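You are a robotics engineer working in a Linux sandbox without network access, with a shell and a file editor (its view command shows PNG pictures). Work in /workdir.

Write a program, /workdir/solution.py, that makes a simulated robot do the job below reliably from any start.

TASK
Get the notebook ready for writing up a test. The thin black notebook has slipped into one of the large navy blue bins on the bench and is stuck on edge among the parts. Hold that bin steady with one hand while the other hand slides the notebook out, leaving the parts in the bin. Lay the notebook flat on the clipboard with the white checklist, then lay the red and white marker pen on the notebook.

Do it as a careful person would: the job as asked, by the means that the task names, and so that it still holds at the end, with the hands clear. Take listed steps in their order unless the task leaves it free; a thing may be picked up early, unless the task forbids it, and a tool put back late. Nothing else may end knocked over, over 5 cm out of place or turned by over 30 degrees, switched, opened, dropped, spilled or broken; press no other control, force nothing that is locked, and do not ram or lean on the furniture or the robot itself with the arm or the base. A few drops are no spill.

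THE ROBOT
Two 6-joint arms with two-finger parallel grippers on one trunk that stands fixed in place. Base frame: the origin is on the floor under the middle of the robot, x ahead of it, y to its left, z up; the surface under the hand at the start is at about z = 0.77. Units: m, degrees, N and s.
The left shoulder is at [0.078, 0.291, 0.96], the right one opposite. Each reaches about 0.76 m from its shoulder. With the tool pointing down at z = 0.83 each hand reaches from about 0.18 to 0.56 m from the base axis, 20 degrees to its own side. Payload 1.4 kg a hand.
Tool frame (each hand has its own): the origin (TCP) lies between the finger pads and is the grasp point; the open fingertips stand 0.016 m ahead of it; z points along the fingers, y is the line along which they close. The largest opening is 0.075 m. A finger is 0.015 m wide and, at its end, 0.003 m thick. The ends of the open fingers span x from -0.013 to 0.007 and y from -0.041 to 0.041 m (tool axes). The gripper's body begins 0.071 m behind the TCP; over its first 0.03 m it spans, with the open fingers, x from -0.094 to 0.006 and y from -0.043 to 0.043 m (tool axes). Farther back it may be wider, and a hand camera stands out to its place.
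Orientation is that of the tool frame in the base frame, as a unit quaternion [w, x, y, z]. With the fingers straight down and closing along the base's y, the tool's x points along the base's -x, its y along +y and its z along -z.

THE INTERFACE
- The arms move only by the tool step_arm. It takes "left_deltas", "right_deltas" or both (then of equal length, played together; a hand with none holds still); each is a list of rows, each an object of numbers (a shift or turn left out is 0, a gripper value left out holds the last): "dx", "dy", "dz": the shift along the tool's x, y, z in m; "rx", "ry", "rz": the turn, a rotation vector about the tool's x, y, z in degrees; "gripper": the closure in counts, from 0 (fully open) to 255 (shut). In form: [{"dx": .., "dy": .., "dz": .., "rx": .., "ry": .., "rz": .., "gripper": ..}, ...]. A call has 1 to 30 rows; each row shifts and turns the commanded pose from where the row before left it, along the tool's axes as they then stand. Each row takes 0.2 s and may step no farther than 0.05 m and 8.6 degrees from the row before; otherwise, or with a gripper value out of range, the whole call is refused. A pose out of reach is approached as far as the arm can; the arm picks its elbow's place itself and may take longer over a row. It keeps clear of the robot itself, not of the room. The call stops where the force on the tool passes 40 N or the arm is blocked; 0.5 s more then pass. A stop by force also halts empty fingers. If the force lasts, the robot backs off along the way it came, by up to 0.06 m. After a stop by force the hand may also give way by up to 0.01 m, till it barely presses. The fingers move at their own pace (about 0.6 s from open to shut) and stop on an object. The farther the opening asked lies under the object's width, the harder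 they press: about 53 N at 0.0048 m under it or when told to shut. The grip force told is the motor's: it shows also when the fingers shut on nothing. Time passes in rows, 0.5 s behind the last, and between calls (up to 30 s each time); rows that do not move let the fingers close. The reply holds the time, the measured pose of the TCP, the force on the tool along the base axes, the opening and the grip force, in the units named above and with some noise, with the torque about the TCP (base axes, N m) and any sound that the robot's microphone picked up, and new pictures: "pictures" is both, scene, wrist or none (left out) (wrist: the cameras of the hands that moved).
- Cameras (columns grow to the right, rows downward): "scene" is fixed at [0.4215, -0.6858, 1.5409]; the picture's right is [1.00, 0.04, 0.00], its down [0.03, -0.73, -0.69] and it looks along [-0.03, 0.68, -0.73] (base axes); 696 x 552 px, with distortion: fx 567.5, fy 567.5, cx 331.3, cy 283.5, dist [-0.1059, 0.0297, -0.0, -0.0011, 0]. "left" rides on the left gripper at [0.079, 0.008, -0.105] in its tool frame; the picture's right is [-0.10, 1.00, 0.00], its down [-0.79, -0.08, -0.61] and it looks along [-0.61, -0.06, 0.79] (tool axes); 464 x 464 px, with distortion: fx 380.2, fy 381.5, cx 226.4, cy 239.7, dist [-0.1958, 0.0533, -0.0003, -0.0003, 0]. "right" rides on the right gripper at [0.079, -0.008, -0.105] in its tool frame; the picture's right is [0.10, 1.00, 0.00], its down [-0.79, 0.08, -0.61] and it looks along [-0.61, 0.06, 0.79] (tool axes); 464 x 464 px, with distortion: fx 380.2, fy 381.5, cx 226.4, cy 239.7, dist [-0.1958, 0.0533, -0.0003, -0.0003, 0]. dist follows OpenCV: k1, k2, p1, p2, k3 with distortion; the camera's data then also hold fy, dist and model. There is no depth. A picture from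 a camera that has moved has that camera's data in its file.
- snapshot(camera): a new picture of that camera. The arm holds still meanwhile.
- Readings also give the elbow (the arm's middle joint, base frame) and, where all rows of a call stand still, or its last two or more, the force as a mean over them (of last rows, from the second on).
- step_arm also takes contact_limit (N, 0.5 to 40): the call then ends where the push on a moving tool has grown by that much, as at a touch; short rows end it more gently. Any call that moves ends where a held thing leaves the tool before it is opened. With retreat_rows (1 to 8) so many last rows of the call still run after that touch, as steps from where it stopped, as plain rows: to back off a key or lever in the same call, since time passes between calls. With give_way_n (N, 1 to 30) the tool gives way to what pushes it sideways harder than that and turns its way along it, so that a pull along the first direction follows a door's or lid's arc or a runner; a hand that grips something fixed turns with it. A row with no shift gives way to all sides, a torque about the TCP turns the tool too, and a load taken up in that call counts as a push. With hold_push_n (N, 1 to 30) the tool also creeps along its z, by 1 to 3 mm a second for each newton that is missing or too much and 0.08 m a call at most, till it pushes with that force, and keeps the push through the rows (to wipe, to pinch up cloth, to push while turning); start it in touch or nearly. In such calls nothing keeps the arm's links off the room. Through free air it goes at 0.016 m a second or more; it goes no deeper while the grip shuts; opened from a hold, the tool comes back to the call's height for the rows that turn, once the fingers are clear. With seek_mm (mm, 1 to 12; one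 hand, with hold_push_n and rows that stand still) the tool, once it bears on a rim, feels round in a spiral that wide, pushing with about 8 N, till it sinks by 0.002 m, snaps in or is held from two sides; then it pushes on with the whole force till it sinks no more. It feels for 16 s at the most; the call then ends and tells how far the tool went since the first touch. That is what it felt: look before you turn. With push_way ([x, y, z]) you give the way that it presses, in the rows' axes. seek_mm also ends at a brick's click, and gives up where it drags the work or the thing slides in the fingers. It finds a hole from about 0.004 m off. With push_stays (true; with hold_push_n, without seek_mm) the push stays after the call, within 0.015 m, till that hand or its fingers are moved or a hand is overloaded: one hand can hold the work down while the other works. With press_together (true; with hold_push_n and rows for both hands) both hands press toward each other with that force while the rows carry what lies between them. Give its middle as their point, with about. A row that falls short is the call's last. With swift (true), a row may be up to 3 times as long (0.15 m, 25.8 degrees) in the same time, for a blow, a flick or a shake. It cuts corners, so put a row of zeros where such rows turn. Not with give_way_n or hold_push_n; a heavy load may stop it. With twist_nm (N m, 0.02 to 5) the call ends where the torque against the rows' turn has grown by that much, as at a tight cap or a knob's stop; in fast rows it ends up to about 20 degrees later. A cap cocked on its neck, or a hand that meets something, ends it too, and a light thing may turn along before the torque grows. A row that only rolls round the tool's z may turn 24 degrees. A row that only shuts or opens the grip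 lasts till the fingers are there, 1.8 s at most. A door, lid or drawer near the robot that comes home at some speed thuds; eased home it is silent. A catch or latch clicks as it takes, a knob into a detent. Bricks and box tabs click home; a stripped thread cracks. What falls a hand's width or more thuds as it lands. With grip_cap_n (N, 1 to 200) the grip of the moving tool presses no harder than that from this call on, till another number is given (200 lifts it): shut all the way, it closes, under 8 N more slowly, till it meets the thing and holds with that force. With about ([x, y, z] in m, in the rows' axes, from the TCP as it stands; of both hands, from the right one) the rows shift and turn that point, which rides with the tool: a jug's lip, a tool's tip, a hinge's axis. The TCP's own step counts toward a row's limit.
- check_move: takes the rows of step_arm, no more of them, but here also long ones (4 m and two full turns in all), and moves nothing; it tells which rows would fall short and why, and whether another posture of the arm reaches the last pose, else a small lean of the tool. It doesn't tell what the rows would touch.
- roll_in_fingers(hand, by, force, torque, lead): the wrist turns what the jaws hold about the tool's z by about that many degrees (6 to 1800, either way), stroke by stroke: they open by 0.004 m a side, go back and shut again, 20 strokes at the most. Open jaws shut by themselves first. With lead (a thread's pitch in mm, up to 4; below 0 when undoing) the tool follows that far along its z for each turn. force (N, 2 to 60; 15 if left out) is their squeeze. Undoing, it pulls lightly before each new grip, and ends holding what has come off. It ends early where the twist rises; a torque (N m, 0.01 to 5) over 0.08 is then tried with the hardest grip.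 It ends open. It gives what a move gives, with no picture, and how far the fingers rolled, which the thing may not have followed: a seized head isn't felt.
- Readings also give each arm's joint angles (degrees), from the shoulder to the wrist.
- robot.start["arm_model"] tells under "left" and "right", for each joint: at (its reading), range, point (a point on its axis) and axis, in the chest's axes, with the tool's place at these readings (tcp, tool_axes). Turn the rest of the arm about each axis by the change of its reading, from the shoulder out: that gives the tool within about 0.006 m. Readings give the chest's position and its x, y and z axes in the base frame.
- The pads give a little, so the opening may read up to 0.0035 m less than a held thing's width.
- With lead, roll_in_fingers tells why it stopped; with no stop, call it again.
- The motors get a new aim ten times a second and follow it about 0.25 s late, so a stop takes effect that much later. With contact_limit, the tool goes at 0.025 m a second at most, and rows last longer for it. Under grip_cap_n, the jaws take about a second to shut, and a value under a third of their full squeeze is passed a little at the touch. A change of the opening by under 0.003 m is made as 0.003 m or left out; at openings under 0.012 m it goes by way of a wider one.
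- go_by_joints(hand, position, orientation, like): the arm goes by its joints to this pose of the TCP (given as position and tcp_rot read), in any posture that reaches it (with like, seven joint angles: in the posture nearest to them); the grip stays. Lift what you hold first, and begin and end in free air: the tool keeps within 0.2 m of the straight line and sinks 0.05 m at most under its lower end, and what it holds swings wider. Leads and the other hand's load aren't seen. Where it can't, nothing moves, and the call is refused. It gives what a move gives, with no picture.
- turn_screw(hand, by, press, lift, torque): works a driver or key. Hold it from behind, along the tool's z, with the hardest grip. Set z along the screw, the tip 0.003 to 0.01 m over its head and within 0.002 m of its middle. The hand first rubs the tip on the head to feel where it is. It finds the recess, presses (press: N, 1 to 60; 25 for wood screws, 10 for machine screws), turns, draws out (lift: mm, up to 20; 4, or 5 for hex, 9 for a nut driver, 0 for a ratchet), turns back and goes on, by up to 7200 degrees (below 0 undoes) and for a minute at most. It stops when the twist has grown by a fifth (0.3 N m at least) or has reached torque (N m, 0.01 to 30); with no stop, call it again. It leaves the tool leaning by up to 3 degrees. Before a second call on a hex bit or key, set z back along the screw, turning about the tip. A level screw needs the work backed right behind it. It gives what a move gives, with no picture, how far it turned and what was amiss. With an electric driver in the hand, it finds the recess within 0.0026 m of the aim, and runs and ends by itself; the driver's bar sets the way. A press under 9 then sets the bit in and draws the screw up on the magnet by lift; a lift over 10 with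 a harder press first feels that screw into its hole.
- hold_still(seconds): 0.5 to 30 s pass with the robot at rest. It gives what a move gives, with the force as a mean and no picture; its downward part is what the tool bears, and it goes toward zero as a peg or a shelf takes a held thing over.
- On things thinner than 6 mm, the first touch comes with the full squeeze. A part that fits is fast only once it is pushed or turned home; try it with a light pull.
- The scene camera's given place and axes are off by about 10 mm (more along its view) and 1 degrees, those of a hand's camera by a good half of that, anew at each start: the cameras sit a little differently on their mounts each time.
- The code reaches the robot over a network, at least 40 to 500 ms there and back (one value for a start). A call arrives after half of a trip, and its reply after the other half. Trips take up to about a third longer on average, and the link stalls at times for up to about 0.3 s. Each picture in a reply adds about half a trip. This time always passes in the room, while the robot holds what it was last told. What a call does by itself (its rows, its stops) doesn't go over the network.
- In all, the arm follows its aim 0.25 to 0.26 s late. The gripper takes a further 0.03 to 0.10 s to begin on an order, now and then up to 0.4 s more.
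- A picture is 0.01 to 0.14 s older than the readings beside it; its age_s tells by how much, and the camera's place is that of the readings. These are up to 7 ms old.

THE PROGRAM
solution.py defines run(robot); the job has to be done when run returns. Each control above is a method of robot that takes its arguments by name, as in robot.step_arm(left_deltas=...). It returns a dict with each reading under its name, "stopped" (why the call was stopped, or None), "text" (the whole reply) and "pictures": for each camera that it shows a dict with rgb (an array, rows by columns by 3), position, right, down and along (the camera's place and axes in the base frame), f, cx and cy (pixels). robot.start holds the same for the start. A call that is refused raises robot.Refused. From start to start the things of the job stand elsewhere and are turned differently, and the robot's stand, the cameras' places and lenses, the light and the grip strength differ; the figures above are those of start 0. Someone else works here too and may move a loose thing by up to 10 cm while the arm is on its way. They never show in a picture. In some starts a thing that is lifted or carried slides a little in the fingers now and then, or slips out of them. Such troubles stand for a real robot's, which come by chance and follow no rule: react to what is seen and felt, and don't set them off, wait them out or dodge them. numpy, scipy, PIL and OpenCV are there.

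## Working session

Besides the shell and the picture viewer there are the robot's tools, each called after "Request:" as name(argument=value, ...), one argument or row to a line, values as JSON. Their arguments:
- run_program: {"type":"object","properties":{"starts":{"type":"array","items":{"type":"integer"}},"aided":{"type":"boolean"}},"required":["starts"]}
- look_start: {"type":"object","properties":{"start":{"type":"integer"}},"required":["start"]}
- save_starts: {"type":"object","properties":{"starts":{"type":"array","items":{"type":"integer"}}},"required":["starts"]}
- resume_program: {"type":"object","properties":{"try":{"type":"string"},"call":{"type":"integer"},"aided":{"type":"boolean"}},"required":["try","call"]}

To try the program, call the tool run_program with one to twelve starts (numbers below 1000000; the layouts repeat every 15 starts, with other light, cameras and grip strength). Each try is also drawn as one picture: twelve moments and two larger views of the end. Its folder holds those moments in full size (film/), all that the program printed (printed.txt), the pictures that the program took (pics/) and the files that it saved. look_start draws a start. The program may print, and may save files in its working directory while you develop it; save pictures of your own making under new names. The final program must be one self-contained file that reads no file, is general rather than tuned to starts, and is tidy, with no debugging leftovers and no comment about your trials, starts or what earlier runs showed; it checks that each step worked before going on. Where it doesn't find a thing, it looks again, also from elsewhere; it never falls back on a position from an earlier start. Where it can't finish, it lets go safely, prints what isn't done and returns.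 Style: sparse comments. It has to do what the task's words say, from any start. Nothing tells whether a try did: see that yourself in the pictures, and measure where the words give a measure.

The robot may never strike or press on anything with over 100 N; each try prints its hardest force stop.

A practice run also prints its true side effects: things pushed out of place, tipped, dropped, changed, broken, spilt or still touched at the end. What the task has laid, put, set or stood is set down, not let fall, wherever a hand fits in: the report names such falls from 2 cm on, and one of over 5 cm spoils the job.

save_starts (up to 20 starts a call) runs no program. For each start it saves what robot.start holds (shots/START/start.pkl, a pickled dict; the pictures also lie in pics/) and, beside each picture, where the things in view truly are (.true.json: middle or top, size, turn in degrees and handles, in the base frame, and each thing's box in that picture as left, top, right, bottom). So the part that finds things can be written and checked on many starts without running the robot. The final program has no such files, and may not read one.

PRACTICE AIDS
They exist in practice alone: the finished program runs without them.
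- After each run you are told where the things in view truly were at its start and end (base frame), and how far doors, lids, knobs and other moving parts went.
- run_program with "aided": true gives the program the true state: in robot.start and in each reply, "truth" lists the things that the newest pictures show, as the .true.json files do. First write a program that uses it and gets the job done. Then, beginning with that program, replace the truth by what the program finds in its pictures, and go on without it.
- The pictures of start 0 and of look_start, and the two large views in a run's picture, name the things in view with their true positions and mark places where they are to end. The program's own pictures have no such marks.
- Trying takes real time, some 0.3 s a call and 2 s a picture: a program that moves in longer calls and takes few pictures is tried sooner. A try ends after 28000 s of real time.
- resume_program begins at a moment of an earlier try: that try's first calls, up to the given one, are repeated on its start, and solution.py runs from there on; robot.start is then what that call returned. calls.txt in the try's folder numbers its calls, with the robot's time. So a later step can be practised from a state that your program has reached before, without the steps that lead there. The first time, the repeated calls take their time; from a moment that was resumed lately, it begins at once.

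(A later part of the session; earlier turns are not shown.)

Request:
run_program(
  starts=[105,106,107,108,109,110,111,112,113,114,115,116],
)

```text
start 105: the program ran to its end; ended at 306 s after 194 calls; force stops 0; side effects: none; picture: runs/029_start105/film.png
truly, at the start (base frame, m): large navy bin middle [0.714, 0.065, 0.82], turned -116.0 degrees; notebook middle [0.687, 0.088, 0.836], turned -98.0 degrees; clipboard middle [0.355, -0.168, 0.779], turned -26.0 degrees; marker pen middle [0.458, 0.092, 0.779], turned 16.0 degrees; small motor middle [0.502, -0.233, 0.811], turned -116.0 degrees; nylon bush middle [0.56, -0.111, 0.811], turned -116.0 degrees; small solenoid middle [0.595, -0.038, 0.811], turned -116.0 degrees; small solenoid middle [0.552, -0.255, 0.811], turned -116.0 degrees; small motor middle [0.6, -0.155, 0.811], turned -116.0 degrees; small solenoid middle [0.433, -0.377, 0.811], turned -116.0 degrees; large navy bin middle [0.552, -0.273, 0.82], turned -116.0 degrees; large navy bin middle [0.606, -0.161, 0.82], turned -116.0 degrees; nylon bush middle [0.645, -0.062, 0.811], turned -116.0 degrees; nylon bush middle [0.489, -0.387, 0.811], turned -116.0 degrees; nylon bush middle [0.598, -0.287, 0.811], turned -116.0 degrees
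truly, at the end (base frame, m): large navy bin middle [0.715, 0.064, 0.82], turned -115.0 degrees; notebook middle [0.36, -0.166, 0.78], turned -71.0 degrees; clipboard middle [0.355, -0.168, 0.779], turned -26.0 degrees; marker pen middle [0.36, -0.17, 0.797], turned 19.0 degrees; wooden strip middle [0.23, -0.48, 0.775], turned -116.0 degrees; small solenoid middle [0.433, -0.377, 0.811], turned -116.0 degrees; nylon bush middle [0.489, -0.387, 0.811], turned -116.0 degrees; large navy bin middle [0.498, -0.386, 0.82], turned -116.0 degrees; small motor middle [0.537, -0.415, 0.811], turned -116.0 degrees; small motor middle [0.502, -0.233, 0.811], turned -116.0 degrees; small solenoid middle [0.552, -0.255, 0.811], turned -116.0 degrees; large navy bin middle [0.552, -0.273, 0.82], turned -116.0 degrees; small sky blue bin middle [0.634, -0.496, 1.074], turned -116.0 degrees; nylon bush middle [0.598, -0.287, 0.811], turned -116.0 degrees
truly, parts that move: top workshop drawer slides from 0 (shut) to 400 (open) mm: 0 at the start, 0 to 0 on the way, 0 at the end
Trouble: the left hand does not hold its load
Done.

start 106: the program ran to its end; ended at 299 s after 171 calls; force stops 0; side effects: none; picture: runs/029_start106/film.png
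truly, at the start (base frame, m): large navy bin middle [0.714, 0.065, 0.82], turned -116.0 degrees; notebook middle [0.687, 0.088, 0.836], turned -98.0 degrees; clipboard middle [0.355, -0.168, 0.779], turned -26.0 degrees; marker pen middle [0.395, 0.065, 0.779], turned 178.0 degrees; small motor middle [0.502, -0.233, 0.811], turned -116.0 degrees; nylon bush middle [0.56, -0.111, 0.811], turned -116.0 degrees; small solenoid middle [0.433, -0.377, 0.811], turned -116.0 degrees; small solenoid middle [0.552, -0.255, 0.811], turned -116.0 degrees; large navy bin middle [0.552, -0.273, 0.82], turned -116.0 degrees; small motor middle [0.6, -0.155, 0.811], turned -116.0 degrees; nylon bush middle [0.489, -0.387, 0.811], turned -116.0 degrees; small solenoid middle [0.595, -0.038, 0.811], turned -116.0 degrees; large navy bin middle [0.606, -0.161, 0.82], turned -116.0 degrees; large navy bin middle [0.498, -0.386, 0.82], turned -116.0 degrees; small motor middle [0.654, 0.084, 0.811], turned -116.0 degrees; wooden strip middle [0.23, -0.48, 0.775], turned -116.0 degrees
truly, at the end (base frame, m): large navy bin middle [0.715, 0.065, 0.82], turned -116.0 degrees; notebook middle [0.363, -0.165, 0.78], turned -70.0 degrees; clipboard middle [0.355, -0.168, 0.779], turned -26.0 degrees; marker pen middle [0.357, -0.169, 0.796], turned -160.0 degrees; wooden strip middle [0.23, -0.48, 0.775], turned -116.0 degrees; small solenoid middle [0.433, -0.377, 0.811], turned -116.0 degrees; nylon bush middle [0.489, -0.387, 0.811], turned -116.0 degrees; large navy bin middle [0.498, -0.386, 0.82], turned -116.0 degrees; small motor middle [0.537, -0.415, 0.811], turned -116.0 degrees; small motor middle [0.502, -0.233, 0.811], turned -116.0 degrees; small solenoid middle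 [0.552, -0.255, 0.811], turned -116.0 degrees; large navy bin middle [0.552, -0.273, 0.82], turned -116.0 degrees; small sky blue bin middle [0.634, -0.496, 1.074], turned -116.0 degrees; nylon bush middle [0.598, -0.287, 0.811], turned -116.0 degrees
truly, parts that move: top workshop drawer slides from 0 (shut) to 400 (open) mm: 0 at the start, 0 to 0 on the way, 0 at the end
Done.

start 107: the program ran to its end; ended at 310 s after 184 calls; force stops 0; side effects: none; picture: runs/029_start107/film.png
truly, at the start (base frame, m): large navy bin middle [0.714, 0.065, 0.82], turned -116.0 degrees; notebook middle [0.687, 0.088, 0.836], turned -98.0 degrees; clipboard middle [0.355, -0.168, 0.779], turned -26.0 degrees; marker pen middle [0.463, 0.13, 0.779], turned -36.0 degrees; small motor middle [0.502, -0.233, 0.811], turned -116.0 degrees; nylon bush middle [0.56, -0.111, 0.811], turned -116.0 degrees; small solenoid middle [0.595, -0.038, 0.811], turned -116.0 degrees; small solenoid middle [0.552, -0.255, 0.811], turned -116.0 degrees; small solenoid middle [0.433, -0.377, 0.811], turned -116.0 degrees; small motor middle [0.6, -0.155, 0.811], turned -116.0 degrees; large navy bin middle [0.552, -0.273, 0.82], turned -116.0 degrees; large navy bin middle [0.606, -0.161, 0.82], turned -116.0 degrees; small motor middle [0.654, 0.084, 0.811], turned -116.0 degrees; nylon bush middle [0.489, -0.387, 0.811], turned -116.0 degrees; nylon bush middle [0.645, -0.062, 0.811], turned -116.0 degrees
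truly, at the end (base frame, m): large navy bin middle [0.714, 0.064, 0.82], turned -116.0 degrees; notebook middle [0.356, -0.165, 0.78], turned -59.0 degrees; clipboard middle [0.355, -0.168, 0.779], turned -26.0 degrees; marker pen middle [0.357, -0.168, 0.796], turned -165.0 degrees; wooden strip middle [0.23, -0.48, 0.775], turned -116.0 degrees; small solenoid middle [0.433, -0.377, 0.811], turned -116.0 degrees; nylon bush middle [0.489, -0.387, 0.811], turned -116.0 degrees; large navy bin middle [0.498, -0.386, 0.82], turned -116.0 degrees; small motor middle [0.537, -0.415, 0.811], turned -116.0 degrees; small motor middle [0.502, -0.233, 0.811], turned -116.0 degrees; small solenoid middle [0.552, -0.255, 0.811], turned -116.0 degrees; large navy bin middle [0.552, -0.273, 0.82], turned -116.0 degrees; small sky blue bin middle [0.634, -0.496, 1.074], turned -116.0 degrees; nylon bush middle [0.598, -0.287, 0.811], turned -116.0 degrees
truly, parts that move: top workshop drawer slides from 0 (shut) to 400 (open) mm: 0 at the start, 0 to 0 on the way, 0 at the end
Done.

start 108: the program ran to its end; ended at 297 s after 178 calls; force stops 0; side effects: none; picture: runs/029_start108/film.png
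truly, at the start (base frame, m): large navy bin middle [0.714, 0.065, 0.82], turned -116.0 degrees; notebook middle [0.687, 0.088, 0.836], turned -98.0 degrees; clipboard middle [0.355, -0.168, 0.779], turned -26.0 degrees; marker pen middle [0.464, 0.191, 0.779], turned 29.0 degrees; small motor middle [0.502, -0.233, 0.811], turned -116.0 degrees; nylon bush middle [0.56, -0.111, 0.811], turned -116.0 degrees; small solenoid middle [0.595, -0.038, 0.811], turned -116.0 degrees; small solenoid middle [0.552, -0.255, 0.811], turned -116.0 degrees; small solenoid middle [0.433, -0.377, 0.811], turned -116.0 degrees; small motor middle [0.6, -0.155, 0.811], turned -116.0 degrees; large navy bin middle [0.552, -0.273, 0.82], turned -116.0 degrees; large navy bin middle [0.606, -0.161, 0.82], turned -116.0 degrees; nylon bush middle [0.645, -0.062, 0.811], turned -116.0 degrees; small motor middle [0.654, 0.084, 0.811], turned -116.0 degrees; nylon bush middle [0.489, -0.387, 0.811], turned -116.0 degrees; nylon bush middle [0.598, -0.287, 0.811], turned -116.0 degrees
truly, at the end (base frame, m): large navy bin middle [0.715, 0.066, 0.82], turned -116.0 degrees; notebook middle [0.345, -0.166, 0.78], turned -80.0 degrees; clipboard middle [0.355, -0.168, 0.779], turned -26.0 degrees; marker pen middle [0.351, -0.178, 0.796], turned -171.0 degrees; wooden strip middle [0.23, -0.48, 0.775], turned -116.0 degrees; small solenoid middle [0.433, -0.377, 0.811], turned -116.0 degrees; nylon bush middle [0.489, -0.387, 0.811], turned -116.0 degrees; large navy bin middle [0.498, -0.386, 0.82], turned -116.0 degrees; small motor middle [0.537, -0.415, 0.811], turned -116.0 degrees; small motor middle [0.502, -0.233, 0.811], turned -116.0 degrees; small solenoid middle [0.552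, -0.255, 0.811], turned -116.0 degrees; large navy bin middle [0.552, -0.273, 0.82], turned -116.0 degrees; small sky blue bin middle [0.634, -0.496, 1.074], turned -116.0 degrees; nylon bush middle [0.598, -0.287, 0.811], turned -116.0 degrees
truly, parts that move: top workshop drawer slides from 0 (shut) to 400 (open) mm: 0 at the start, 0 to 0 on the way, 0 at the end
Done.

start 109: the program ran to its end; ended at 323 s after 176 calls; force stops 0; side effects: none; picture: runs/029_start109/film.png
truly, at the start (base frame, m): large navy bin middle [0.714, 0.065, 0.82], turned -116.0 degrees; notebook middle [0.687, 0.088, 0.836], turned -98.0 degrees; clipboard middle [0.355, -0.168, 0.779], turned -26.0 degrees; marker pen middle [0.424, 0.115, 0.779], turned 20.0 degrees; small motor middle [0.502, -0.233, 0.811], turned -116.0 degrees; nylon bush middle [0.56, -0.111, 0.811], turned -116.0 degrees; small solenoid middle [0.595, -0.038, 0.811], turned -116.0 degrees; small solenoid middle [0.552, -0.255, 0.811], turned -116.0 degrees; small solenoid middle [0.433, -0.377, 0.811], turned -116.0 degrees; small motor middle [0.6, -0.155, 0.811], turned -116.0 degrees; large navy bin middle [0.552, -0.273, 0.82], turned -116.0 degrees; large navy bin middle [0.606, -0.161, 0.82], turned -116.0 degrees; nylon bush middle [0.489, -0.387, 0.811], turned -116.0 degrees; nylon bush middle [0.645, -0.062, 0.811], turned -116.0 degrees; nylon bush middle [0.598, -0.287, 0.811], turned -116.0 degrees
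truly, at the end (base frame, m): large navy bin middle [0.715, 0.065, 0.82], turned -116.0 degrees; notebook middle [0.355, -0.174, 0.78], turned -61.0 degrees; clipboard middle [0.355, -0.168, 0.779], turned -26.0 degrees; marker pen middle [0.356, -0.177, 0.796], turned -151.0 degrees; wooden strip middle [0.23, -0.48, 0.775], turned -116.0 degrees; small solenoid middle [0.433, -0.377, 0.811], turned -116.0 degrees; nylon bush middle [0.489, -0.387, 0.811], turned -116.0 degrees; large navy bin middle [0.498, -0.386, 0.82], turned -116.0 degrees; small motor middle [0.537, -0.415, 0.811], turned -116.0 degrees; small motor middle [0.502, -0.233, 0.811], turned -116.0 degrees; small solenoid middle [0.552, -0.255, 0.811], turned -116.0 degrees; large navy bin middle [0.552, -0.273, 0.82], turned -116.0 degrees; small sky blue bin middle [0.634, -0.496, 1.074], turned -116.0 degrees; nylon bush middle [0.598, -0.287, 0.811], turned -116.0 degrees
truly, parts that move: top workshop drawer slides from 0 (shut) to 400 (open) mm: 0 at the start, 0 to 0 on the way, 0 at the end
Done.

start 110: the program ran to its end; ended at 280 s after 173 calls; force stops 0; side effects: none; picture: runs/029_start110/film.png
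truly, at the start (base frame, m): large navy bin middle [0.714, 0.065, 0.82], turned -116.0 degrees; notebook middle [0.687, 0.088, 0.836], turned -98.0 degrees; clipboard middle [0.355, -0.168, 0.779], turned -26.0 degrees; marker pen middle [0.508, 0.286, 0.779], turned 112.0 degrees; small solenoid middle [0.433, -0.377, 0.811], turned -116.0 degrees; small motor middle [0.502, -0.232, 0.811], turned -116.0 degrees; nylon bush middle [0.489, -0.387, 0.811], turned -116.0 degrees; large navy bin middle [0.499, -0.386, 0.82], turned -116.0 degrees; small solenoid middle [0.552, -0.255, 0.811], turned -116.0 degrees; large navy bin middle [0.553, -0.273, 0.82], turned -116.0 degrees; small motor middle [0.537, -0.415, 0.811], turned -116.0 degrees; nylon bush middle [0.598, -0.287, 0.811], turned -116.0 degrees; nylon bush middle [0.56, -0.111, 0.811], turned -116.0 degrees; small motor middle [0.6, -0.155, 0.811], turned -116.0 degrees; wooden strip middle [0.23, -0.48, 0.775], turned -115.0 degrees; large navy bin middle [0.606, -0.16, 0.82], turned -116.0 degrees
truly, at the end (base frame, m): large navy bin middle [0.715, 0.066, 0.82], turned -116.0 degrees; notebook middle [0.352, -0.172, 0.78], turned -58.0 degrees; clipboard middle [0.355, -0.168, 0.779], turned -25.0 degrees; marker pen middle [0.349, -0.183, 0.796], turned -149.0 degrees; wooden strip middle [0.23, -0.48, 0.775], turned -115.0 degrees; small solenoid middle [0.433, -0.377, 0.811], turned -116.0 degrees; nylon bush middle [0.489, -0.387, 0.811], turned -116.0 degrees; large navy bin middle [0.499, -0.386, 0.82], turned -116.0 degrees; small motor middle [0.537, -0.415, 0.811], turned -116.0 degrees; small motor middle [0.502, -0.232, 0.811], turned -116.0 degrees; small solenoid middle [0.552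, -0.255, 0.811], turned -116.0 degrees; large navy bin middle [0.553, -0.273, 0.82], turned -116.0 degrees; small sky blue bin middle [0.634, -0.496, 1.074], turned -116.0 degrees; nylon bush middle [0.598, -0.287, 0.811], turned -116.0 degrees
truly, parts that move: top workshop drawer slides from 0 (shut) to 400 (open) mm: 0 at the start, 0 to 0 on the way, 0 at the end
Done.

start 111: the program ran to its end; ended at 293 s after 185 calls; force stops 0; side effects: none; picture: runs/029_start111/film.png
truly, at the start (base frame, m): large navy bin middle [0.714, 0.065, 0.82], turned -116.0 degrees; notebook middle [0.687, 0.088, 0.836], turned -98.0 degrees; clipboard middle [0.355, -0.168, 0.779], turned -26.0 degrees; marker pen middle [0.485, 0.184, 0.779], turned 90.0 degrees; small motor middle [0.502, -0.233, 0.811], turned -116.0 degrees; nylon bush middle [0.56, -0.111, 0.811], turned -116.0 degrees; small solenoid middle [0.595, -0.038, 0.811], turned -116.0 degrees; small solenoid middle [0.552, -0.255, 0.811], turned -116.0 degrees; small motor middle [0.6, -0.155, 0.811], turned -116.0 degrees; small solenoid middle [0.433, -0.377, 0.811], turned -116.0 degrees; large navy bin middle [0.606, -0.161, 0.82], turned -116.0 degrees; large navy bin middle [0.552, -0.273, 0.82], turned -116.0 degrees; nylon bush middle [0.645, -0.062, 0.811], turned -116.0 degrees
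truly, at the end (base frame, m): large navy bin middle [0.715, 0.065, 0.82], turned -116.0 degrees; notebook middle [0.348, -0.168, 0.78], turned -56.0 degrees; clipboard middle [0.355, -0.168, 0.779], turned -26.0 degrees; marker pen middle [0.353, -0.176, 0.796], turned 49.0 degrees; wooden strip middle [0.23, -0.48, 0.775], turned -116.0 degrees; small solenoid middle [0.433, -0.377, 0.811], turned -116.0 degrees; nylon bush middle [0.489, -0.387, 0.811], turned -116.0 degrees; large navy bin middle [0.498, -0.386, 0.82], turned -116.0 degrees; small motor middle [0.537, -0.415, 0.811], turned -116.0 degrees; small motor middle [0.502, -0.233, 0.811], turned -116.0 degrees; small sky blue bin middle [0.634, -0.496, 1.074], turned -116.0 degrees; large navy bin middle [0.552, -0.273, 0.82], turned -116.0 degrees; small solenoid middle [0.552, -0.255, 0.811], turned -116.0 degrees; nylon bush middle [0.598, -0.287, 0.811], turned -116.0 degrees
truly, parts that move: top workshop drawer slides from 0 (shut) to 400 (open) mm: 0 at the start, 0 to 0 on the way, 0 at the end
Done.

start 112: the program ran to its end; ended at 266 s after 164 calls; force stops 0; side effects: none; picture: runs/029_start112/film.png
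truly, at the start (base frame, m): large navy bin middle [0.714, 0.065, 0.82], turned -116.0 degrees; notebook middle [0.687, 0.088, 0.836], turned -98.0 degrees; clipboard middle [0.355, -0.168, 0.779], turned -26.0 degrees; marker pen middle [0.463, 0.183, 0.779], turned -108.0 degrees; small solenoid middle [0.433, -0.377, 0.811], turned -116.0 degrees; small motor middle [0.502, -0.232, 0.811], turned -116.0 degrees; nylon bush middle [0.489, -0.387, 0.811], turned -116.0 degrees; large navy bin middle [0.499, -0.386, 0.82], turned -116.0 degrees; small solenoid middle [0.552, -0.255, 0.811], turned -116.0 degrees; large navy bin middle [0.553, -0.273, 0.82], turned -116.0 degrees; small motor middle [0.537, -0.415, 0.811], turned -116.0 degrees; nylon bush middle [0.598, -0.287, 0.811], turned -116.0 degrees; nylon bush middle [0.56, -0.111, 0.811], turned -116.0 degrees; small motor middle [0.6, -0.155, 0.811], turned -116.0 degrees; large navy bin middle [0.606, -0.16, 0.82], turned -116.0 degrees; small solenoid middle [0.645, -0.189, 0.811], turned -116.0 degrees
truly, at the end (base frame, m): large navy bin middle [0.715, 0.065, 0.82], turned -115.0 degrees; notebook middle [0.356, -0.169, 0.78], turned -67.0 degrees; clipboard middle [0.355, -0.168, 0.779], turned -25.0 degrees; marker pen middle [0.36, -0.174, 0.796], turned -171.0 degrees; wooden strip middle [0.23, -0.48, 0.775], turned -115.0 degrees; small solenoid middle [0.433, -0.377, 0.811], turned -116.0 degrees; nylon bush middle [0.489, -0.387, 0.811], turned -116.0 degrees; large navy bin middle [0.499, -0.386, 0.82], turned -116.0 degrees; small motor middle [0.537, -0.415, 0.811], turned -116.0 degrees; small motor middle [0.502, -0.232, 0.811], turned -116.0 degrees; small solenoid middle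 [0.552, -0.255, 0.811], turned -116.0 degrees; large navy bin middle [0.553, -0.273, 0.82], turned -116.0 degrees; small sky blue bin middle [0.634, -0.496, 1.074], turned -116.0 degrees; nylon bush middle [0.598, -0.287, 0.811], turned -116.0 degrees
truly, parts that move: top workshop drawer slides from 0 (shut) to 400 (open) mm: 0 at the start, 0 to 0 on the way, 0 at the end
Done.

start 113: the program ran to its end; ended at 320 s after 180 calls; force stops 0; side effects: none; picture: runs/029_start113/film.png
truly, at the start (base frame, m): large navy bin middle [0.714, 0.065, 0.82], turned -116.0 degrees; notebook middle [0.687, 0.088, 0.836], turned -98.0 degrees; clipboard middle [0.355, -0.168, 0.779], turned -26.0 degrees; marker pen middle [0.403, 0.056, 0.779], turned 5.0 degrees; small motor middle [0.502, -0.233, 0.811], turned -116.0 degrees; nylon bush middle [0.56, -0.111, 0.811], turned -116.0 degrees; small solenoid middle [0.595, -0.038, 0.811], turned -116.0 degrees; small solenoid middle [0.552, -0.255, 0.811], turned -116.0 degrees; small solenoid middle [0.433, -0.377, 0.811], turned -116.0 degrees; small motor middle [0.6, -0.155, 0.811], turned -116.0 degrees; large navy bin middle [0.552, -0.273, 0.82], turned -116.0 degrees; large navy bin middle [0.606, -0.161, 0.82], turned -116.0 degrees; small motor middle [0.654, 0.084, 0.811], turned -116.0 degrees; nylon bush middle [0.645, -0.062, 0.811], turned -116.0 degrees; nylon bush middle [0.489, -0.387, 0.811], turned -116.0 degrees
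truly, at the end (base frame, m): large navy bin middle [0.715, 0.065, 0.82], turned -116.0 degrees; notebook middle [0.355, -0.175, 0.78], turned -61.0 degrees; clipboard middle [0.355, -0.168, 0.779], turned -26.0 degrees; marker pen middle [0.353, -0.181, 0.796], turned 29.0 degrees; wooden strip middle [0.23, -0.48, 0.775], turned -116.0 degrees; small solenoid middle [0.433, -0.377, 0.811], turned -116.0 degrees; nylon bush middle [0.489, -0.387, 0.811], turned -116.0 degrees; large navy bin middle [0.498, -0.386, 0.82], turned -116.0 degrees; small motor middle [0.537, -0.415, 0.811], turned -116.0 degrees; small motor middle [0.502, -0.233, 0.811], turned -116.0 degrees; small solenoid middle [0.552, -0.255, 0.811], turned -116.0 degrees; large navy bin middle [0.552, -0.273, 0.82], turned -116.0 degrees; small sky blue bin middle [0.634, -0.496, 1.074], turned -116.0 degrees; nylon bush middle [0.598, -0.287, 0.811], turned -116.0 degrees
truly, parts that move: top workshop drawer slides from 0 (shut) to 400 (open) mm: 0 at the start, 0 to 0 on the way, 0 at the end
Trouble: the notebook has slid in the fingers
Done.

start 114: the program ran to its end; ended at 285 s after 175 calls; force stops 0; side effects: none; picture: runs/029_start114/film.png
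truly, at the start (base frame, m): large navy bin middle [0.714, 0.065, 0.82], turned -116.0 degrees; notebook middle [0.687, 0.088, 0.836], turned -98.0 degrees; clipboard middle [0.355, -0.168, 0.779], turned -26.0 degrees; marker pen middle [0.512, 0.152, 0.779], turned -74.0 degrees; small motor middle [0.502, -0.233, 0.811], turned -116.0 degrees; nylon bush middle [0.56, -0.111, 0.811], turned -116.0 degrees; small solenoid middle [0.595, -0.038, 0.811], turned -116.0 degrees; small solenoid middle [0.552, -0.255, 0.811], turned -116.0 degrees; small motor middle [0.6, -0.155, 0.811], turned -116.0 degrees; small solenoid middle [0.433, -0.377, 0.811], turned -116.0 degrees; large navy bin middle [0.552, -0.273, 0.82], turned -116.0 degrees; large navy bin middle [0.606, -0.161, 0.82], turned -116.0 degrees; nylon bush middle [0.645, -0.062, 0.811], turned -116.0 degrees; nylon bush middle [0.489, -0.387, 0.811], turned -116.0 degrees; nylon bush middle [0.598, -0.287, 0.811], turned -116.0 degrees; small solenoid middle [0.645, -0.189, 0.811], turned -116.0 degrees
truly, at the end (base frame, m): large navy bin middle [0.714, 0.064, 0.82], turned -115.0 degrees; notebook middle [0.36, -0.169, 0.78], turned -65.0 degrees; clipboard middle [0.355, -0.168, 0.779], turned -26.0 degrees; marker pen middle [0.366, -0.18, 0.796], turned -155.0 degrees; wooden strip middle [0.23, -0.48, 0.775], turned -116.0 degrees; small solenoid middle [0.433, -0.377, 0.811], turned -116.0 degrees; nylon bush middle [0.489, -0.387, 0.811], turned -116.0 degrees; large navy bin middle [0.498, -0.386, 0.82], turned -116.0 degrees; small motor middle [0.537, -0.415, 0.811], turned -116.0 degrees; small motor middle [0.502, -0.233, 0.811], turned -116.0 degrees; small solenoid middle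 [0.552, -0.255, 0.811], turned -116.0 degrees; large navy bin middle [0.552, -0.273, 0.82], turned -116.0 degrees; small sky blue bin middle [0.634, -0.496, 1.074], turned -116.0 degrees; nylon bush middle [0.598, -0.287, 0.811], turned -116.0 degrees
truly, parts that move: top workshop drawer slides from 0 (shut) to 400 (open) mm: 0 at the start, 0 to 0 on the way, 0 at the end
Done.

start 115: the program ran to its end; ended at 351 s after 174 calls; force stops 0; side effects: none; picture: runs/029_start115/film.png
truly, at the start (base frame, m): large navy bin middle [0.714, 0.065, 0.82], turned -116.0 degrees; notebook middle [0.687, 0.088, 0.836], turned -98.0 degrees; clipboard middle [0.355, -0.168, 0.779], turned -26.0 degrees; marker pen middle [0.497, 0.198, 0.779], turned -87.0 degrees; small motor middle [0.502, -0.232, 0.811], turned -116.0 degrees; nylon bush middle [0.56, -0.111, 0.811], turned -116.0 degrees; small solenoid middle [0.595, -0.038, 0.811], turned -116.0 degrees; small solenoid middle [0.433, -0.377, 0.811], turned -116.0 degrees; small motor middle [0.6, -0.155, 0.811], turned -116.0 degrees; large navy bin middle [0.553, -0.273, 0.82], turned -116.0 degrees; large navy bin middle [0.606, -0.16, 0.82], turned -116.0 degrees; nylon bush middle [0.645, -0.062, 0.811], turned -116.0 degrees; nylon bush middle [0.489, -0.387, 0.811], turned -116.0 degrees
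truly, at the end (base frame, m): large navy bin middle [0.713, 0.065, 0.82], turned -116.0 degrees; notebook middle [0.354, -0.172, 0.78], turned -61.0 degrees; clipboard middle [0.355, -0.168, 0.779], turned -25.0 degrees; marker pen middle [0.356, -0.176, 0.796], turned -152.0 degrees; wooden strip middle [0.23, -0.48, 0.775], turned -115.0 degrees; small solenoid middle [0.433, -0.377, 0.811], turned -116.0 degrees; nylon bush middle [0.489, -0.387, 0.811], turned -116.0 degrees; large navy bin middle [0.499, -0.386, 0.82], turned -116.0 degrees; small motor middle [0.537, -0.415, 0.811], turned -116.0 degrees; small motor middle [0.502, -0.232, 0.811], turned -116.0 degrees; small sky blue bin middle [0.634, -0.496, 1.074], turned -116.0 degrees; small solenoid middle [0.552, -0.255, 0.811], turned -116.0 degrees; large navy bin middle [0.553, -0.273, 0.82], turned -116.0 degrees; nylon bush middle [0.598, -0.287, 0.811], turned -116.0 degrees
truly, parts that move: top workshop drawer slides from 0 (shut) to 400 (open) mm: 0 at the start, 0 to 0 on the way, 0 at the end; second workshop drawer slides from 0 (shut) to 400 (open) mm: 0 at the start, 0 to 0 on the way, 0 at the end
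Done.

start 116: the program ran to its end; ended at 295 s after 172 calls; force stops 0; side effects: none; picture: runs/029_start116/film.png
truly, at the start (base frame, m): large navy bin middle [0.714, 0.065, 0.82], turned -116.0 degrees; notebook middle [0.687, 0.088, 0.836], turned -98.0 degrees; clipboard middle [0.355, -0.168, 0.779], turned -26.0 degrees; marker pen middle [0.436, 0.143, 0.779], turned 89.0 degrees; small motor middle [0.502, -0.233, 0.811], turned -116.0 degrees; nylon bush middle [0.56, -0.111, 0.811], turned -116.0 degrees; small solenoid middle [0.595, -0.038, 0.811], turned -116.0 degrees; small solenoid middle [0.552, -0.255, 0.811], turned -116.0 degrees; small solenoid middle [0.433, -0.377, 0.811], turned -116.0 degrees; small motor middle [0.6, -0.155, 0.811], turned -116.0 degrees; large navy bin middle [0.552, -0.273, 0.82], turned -116.0 degrees; large navy bin middle [0.606, -0.161, 0.82], turned -116.0 degrees; nylon bush middle [0.645, -0.062, 0.811], turned -116.0 degrees; nylon bush middle [0.489, -0.387, 0.811], turned -116.0 degrees; nylon bush middle [0.598, -0.287, 0.811], turned -116.0 degrees
truly, at the end (base frame, m): large navy bin middle [0.714, 0.065, 0.82], turned -116.0 degrees; notebook middle [0.358, -0.164, 0.78], turned -60.0 degrees; clipboard middle [0.355, -0.168, 0.779], turned -26.0 degrees; marker pen middle [0.361, -0.168, 0.796], turned -165.0 degrees; wooden strip middle [0.23, -0.48, 0.775], turned -116.0 degrees; small solenoid middle [0.433, -0.377, 0.811], turned -116.0 degrees; nylon bush middle [0.489, -0.387, 0.811], turned -116.0 degrees; large navy bin middle [0.498, -0.386, 0.82], turned -116.0 degrees; small motor middle [0.537, -0.415, 0.811], turned -116.0 degrees; small motor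 middle [0.502, -0.233, 0.811], turned -116.0 degrees; small solenoid middle [0.552, -0.255, 0.811], turned -116.0 degrees; large navy bin middle [0.552, -0.273, 0.82], turned -116.0 degrees; small sky blue bin middle [0.634, -0.496, 1.074], turned -116.0 degrees; nylon bush middle [0.598, -0.287, 0.811], turned -116.0 degrees
truly, parts that move: top workshop drawer slides from 0 (shut) to 400 (open) mm: 0 at the start, 0 to 0 on the way, 0 at the end
Done.
```

```bash
cd /workdir; ls runs/029_start105 runs/029_start105/film runs/029_start105/pics | head -70; sed -n 1,5p runs/029_start105/calls.txt | cut -c1-200; python3 - <<'EOF'
import cv2,glob,numpy as np
ims=[]
for s in range(105,117):
    f=sorted(glob.glob(f'runs/029_start{s}/film/*'))
    im=cv2.imread([p for p in f][-1]); print(s,f[-1],im.shape)
EOF
```

```text
runs/029_start105:
calls.txt
film
film.png
pics
printed.txt
solution.py

runs/029_start105/film:
00_0s.png
01_12s.png
02_35s.png
03_58s.png
04_76s.png
05_103s.png
06_121s.png
07_153s.png
08_181s.png
09_214s.png
10_266s.png
11_306s.png

runs/029_start105/pics:
000_left.json
000_left.png
000_right.json
000_right.png
000_scene.json
000_scene.png
004_scene.json
004_scene.png
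008_right.json
008_right.png
011_right.json
011_right.png
015_right.json
015_right.png
019_right.json
019_right.png
024_left.json
024_left.png
027_left.json
027_left.png
031_left.json
031_left.png
036_right.json
036_right.png
040_right.json
040_right.png
046_left.json
046_left.png
050_left.json
050_left.png
054_left.json
054_left.png
058_left.json
058_left.png
063_left.json
063_left.png
073_right.json
073_right.png
078_right.json
078_right.png
109_left.json
109_left.png
113_right.json
113_right.png
119_left.json
119_left.png
121_right.json
1 2.9 s step_arm
2 6.2 s step_arm
3 6.2 s snapshot
4 10.1 s step_arm
5 11.7 s step_arm
105 runs/029_start105/film/11_306s.png (400, 640, 3)
106 runs/029_start106/film/11_299s.png (400, 640, 3)
107 runs/029_start107/film/11_310s.png (400, 640, 3)
108 runs/029_start108/film/11_297s.png (400, 640, 3)
109 runs/029_start109/film/11_323s.png (400, 640, 3)
110 runs/029_start110/film/11_280s.png (400, 640, 3)
111 runs/029_start111/film/11_293s.png (400, 640, 3)
112 runs/029_start112/film/11_266s.png (400, 640, 3)
113 runs/029_start113/film/11_320s.png (400, 640, 3)
114 runs/029_start114/film/11_285s.png (400, 640, 3)
115 runs/029_start115/film/11_351s.png (400, 640, 3)
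116 runs/029_start116/film/11_295s.png (400, 640, 3)
```

View /workdir/runs/029_start105/film.png

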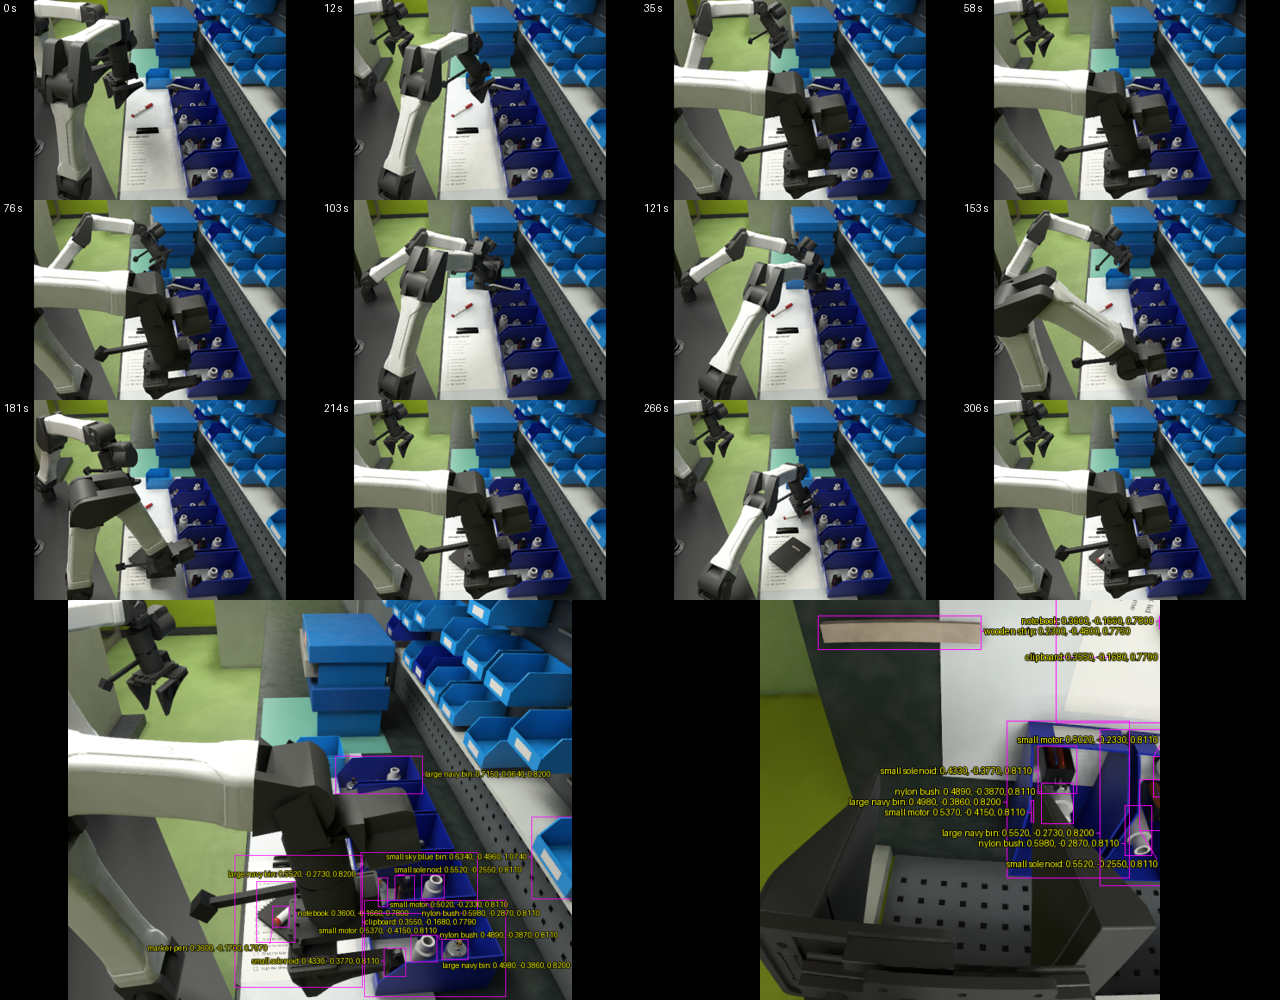

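```bash
cd /workdir; ls runs/029_start105/pics/*.png | tail -12 | xargs -n1 basename | tr '\n' ' '; python3 - <<'EOF'
import cv2,glob,numpy as np,os
def tile(ims,cols,size):
    ims=[cv2.resize(i,(size,size),interpolation=cv2.INTER_AREA) for i in ims]
    ims+=[np.zeros_like(ims[0])]*(-len(ims)%cols)
    return np.vstack([np.hstack(ims[i:i+cols]) for i in range(0,len(ims),cols)])
def rd(p,t):
    im=cv2.imread(p); cv2.putText(im,t,(6,450),0,1,(0,255,255),2); return im
cv2.imwrite('v/ends.png',tile([rd(sorted(glob.glob(f'runs/029_start{s}/pics/*.png'))[-1],str(s)) for s in range(105,117)],4,330))
f=sorted(glob.glob('runs/029_start105/pics/*.png'))[-10:]
cv2.imwrite('v/m105.png',tile([rd(p,os.path.basename(p)[:-4]) for p in f],5,280))
EOF
```

```text
119_left.png 121_right.png 127_left.png 146_right.png 148_scene.png 151_right.png 154_right.png 159_left.png 187_right.png 190_right.png 209_right.png 225_right.png 
```

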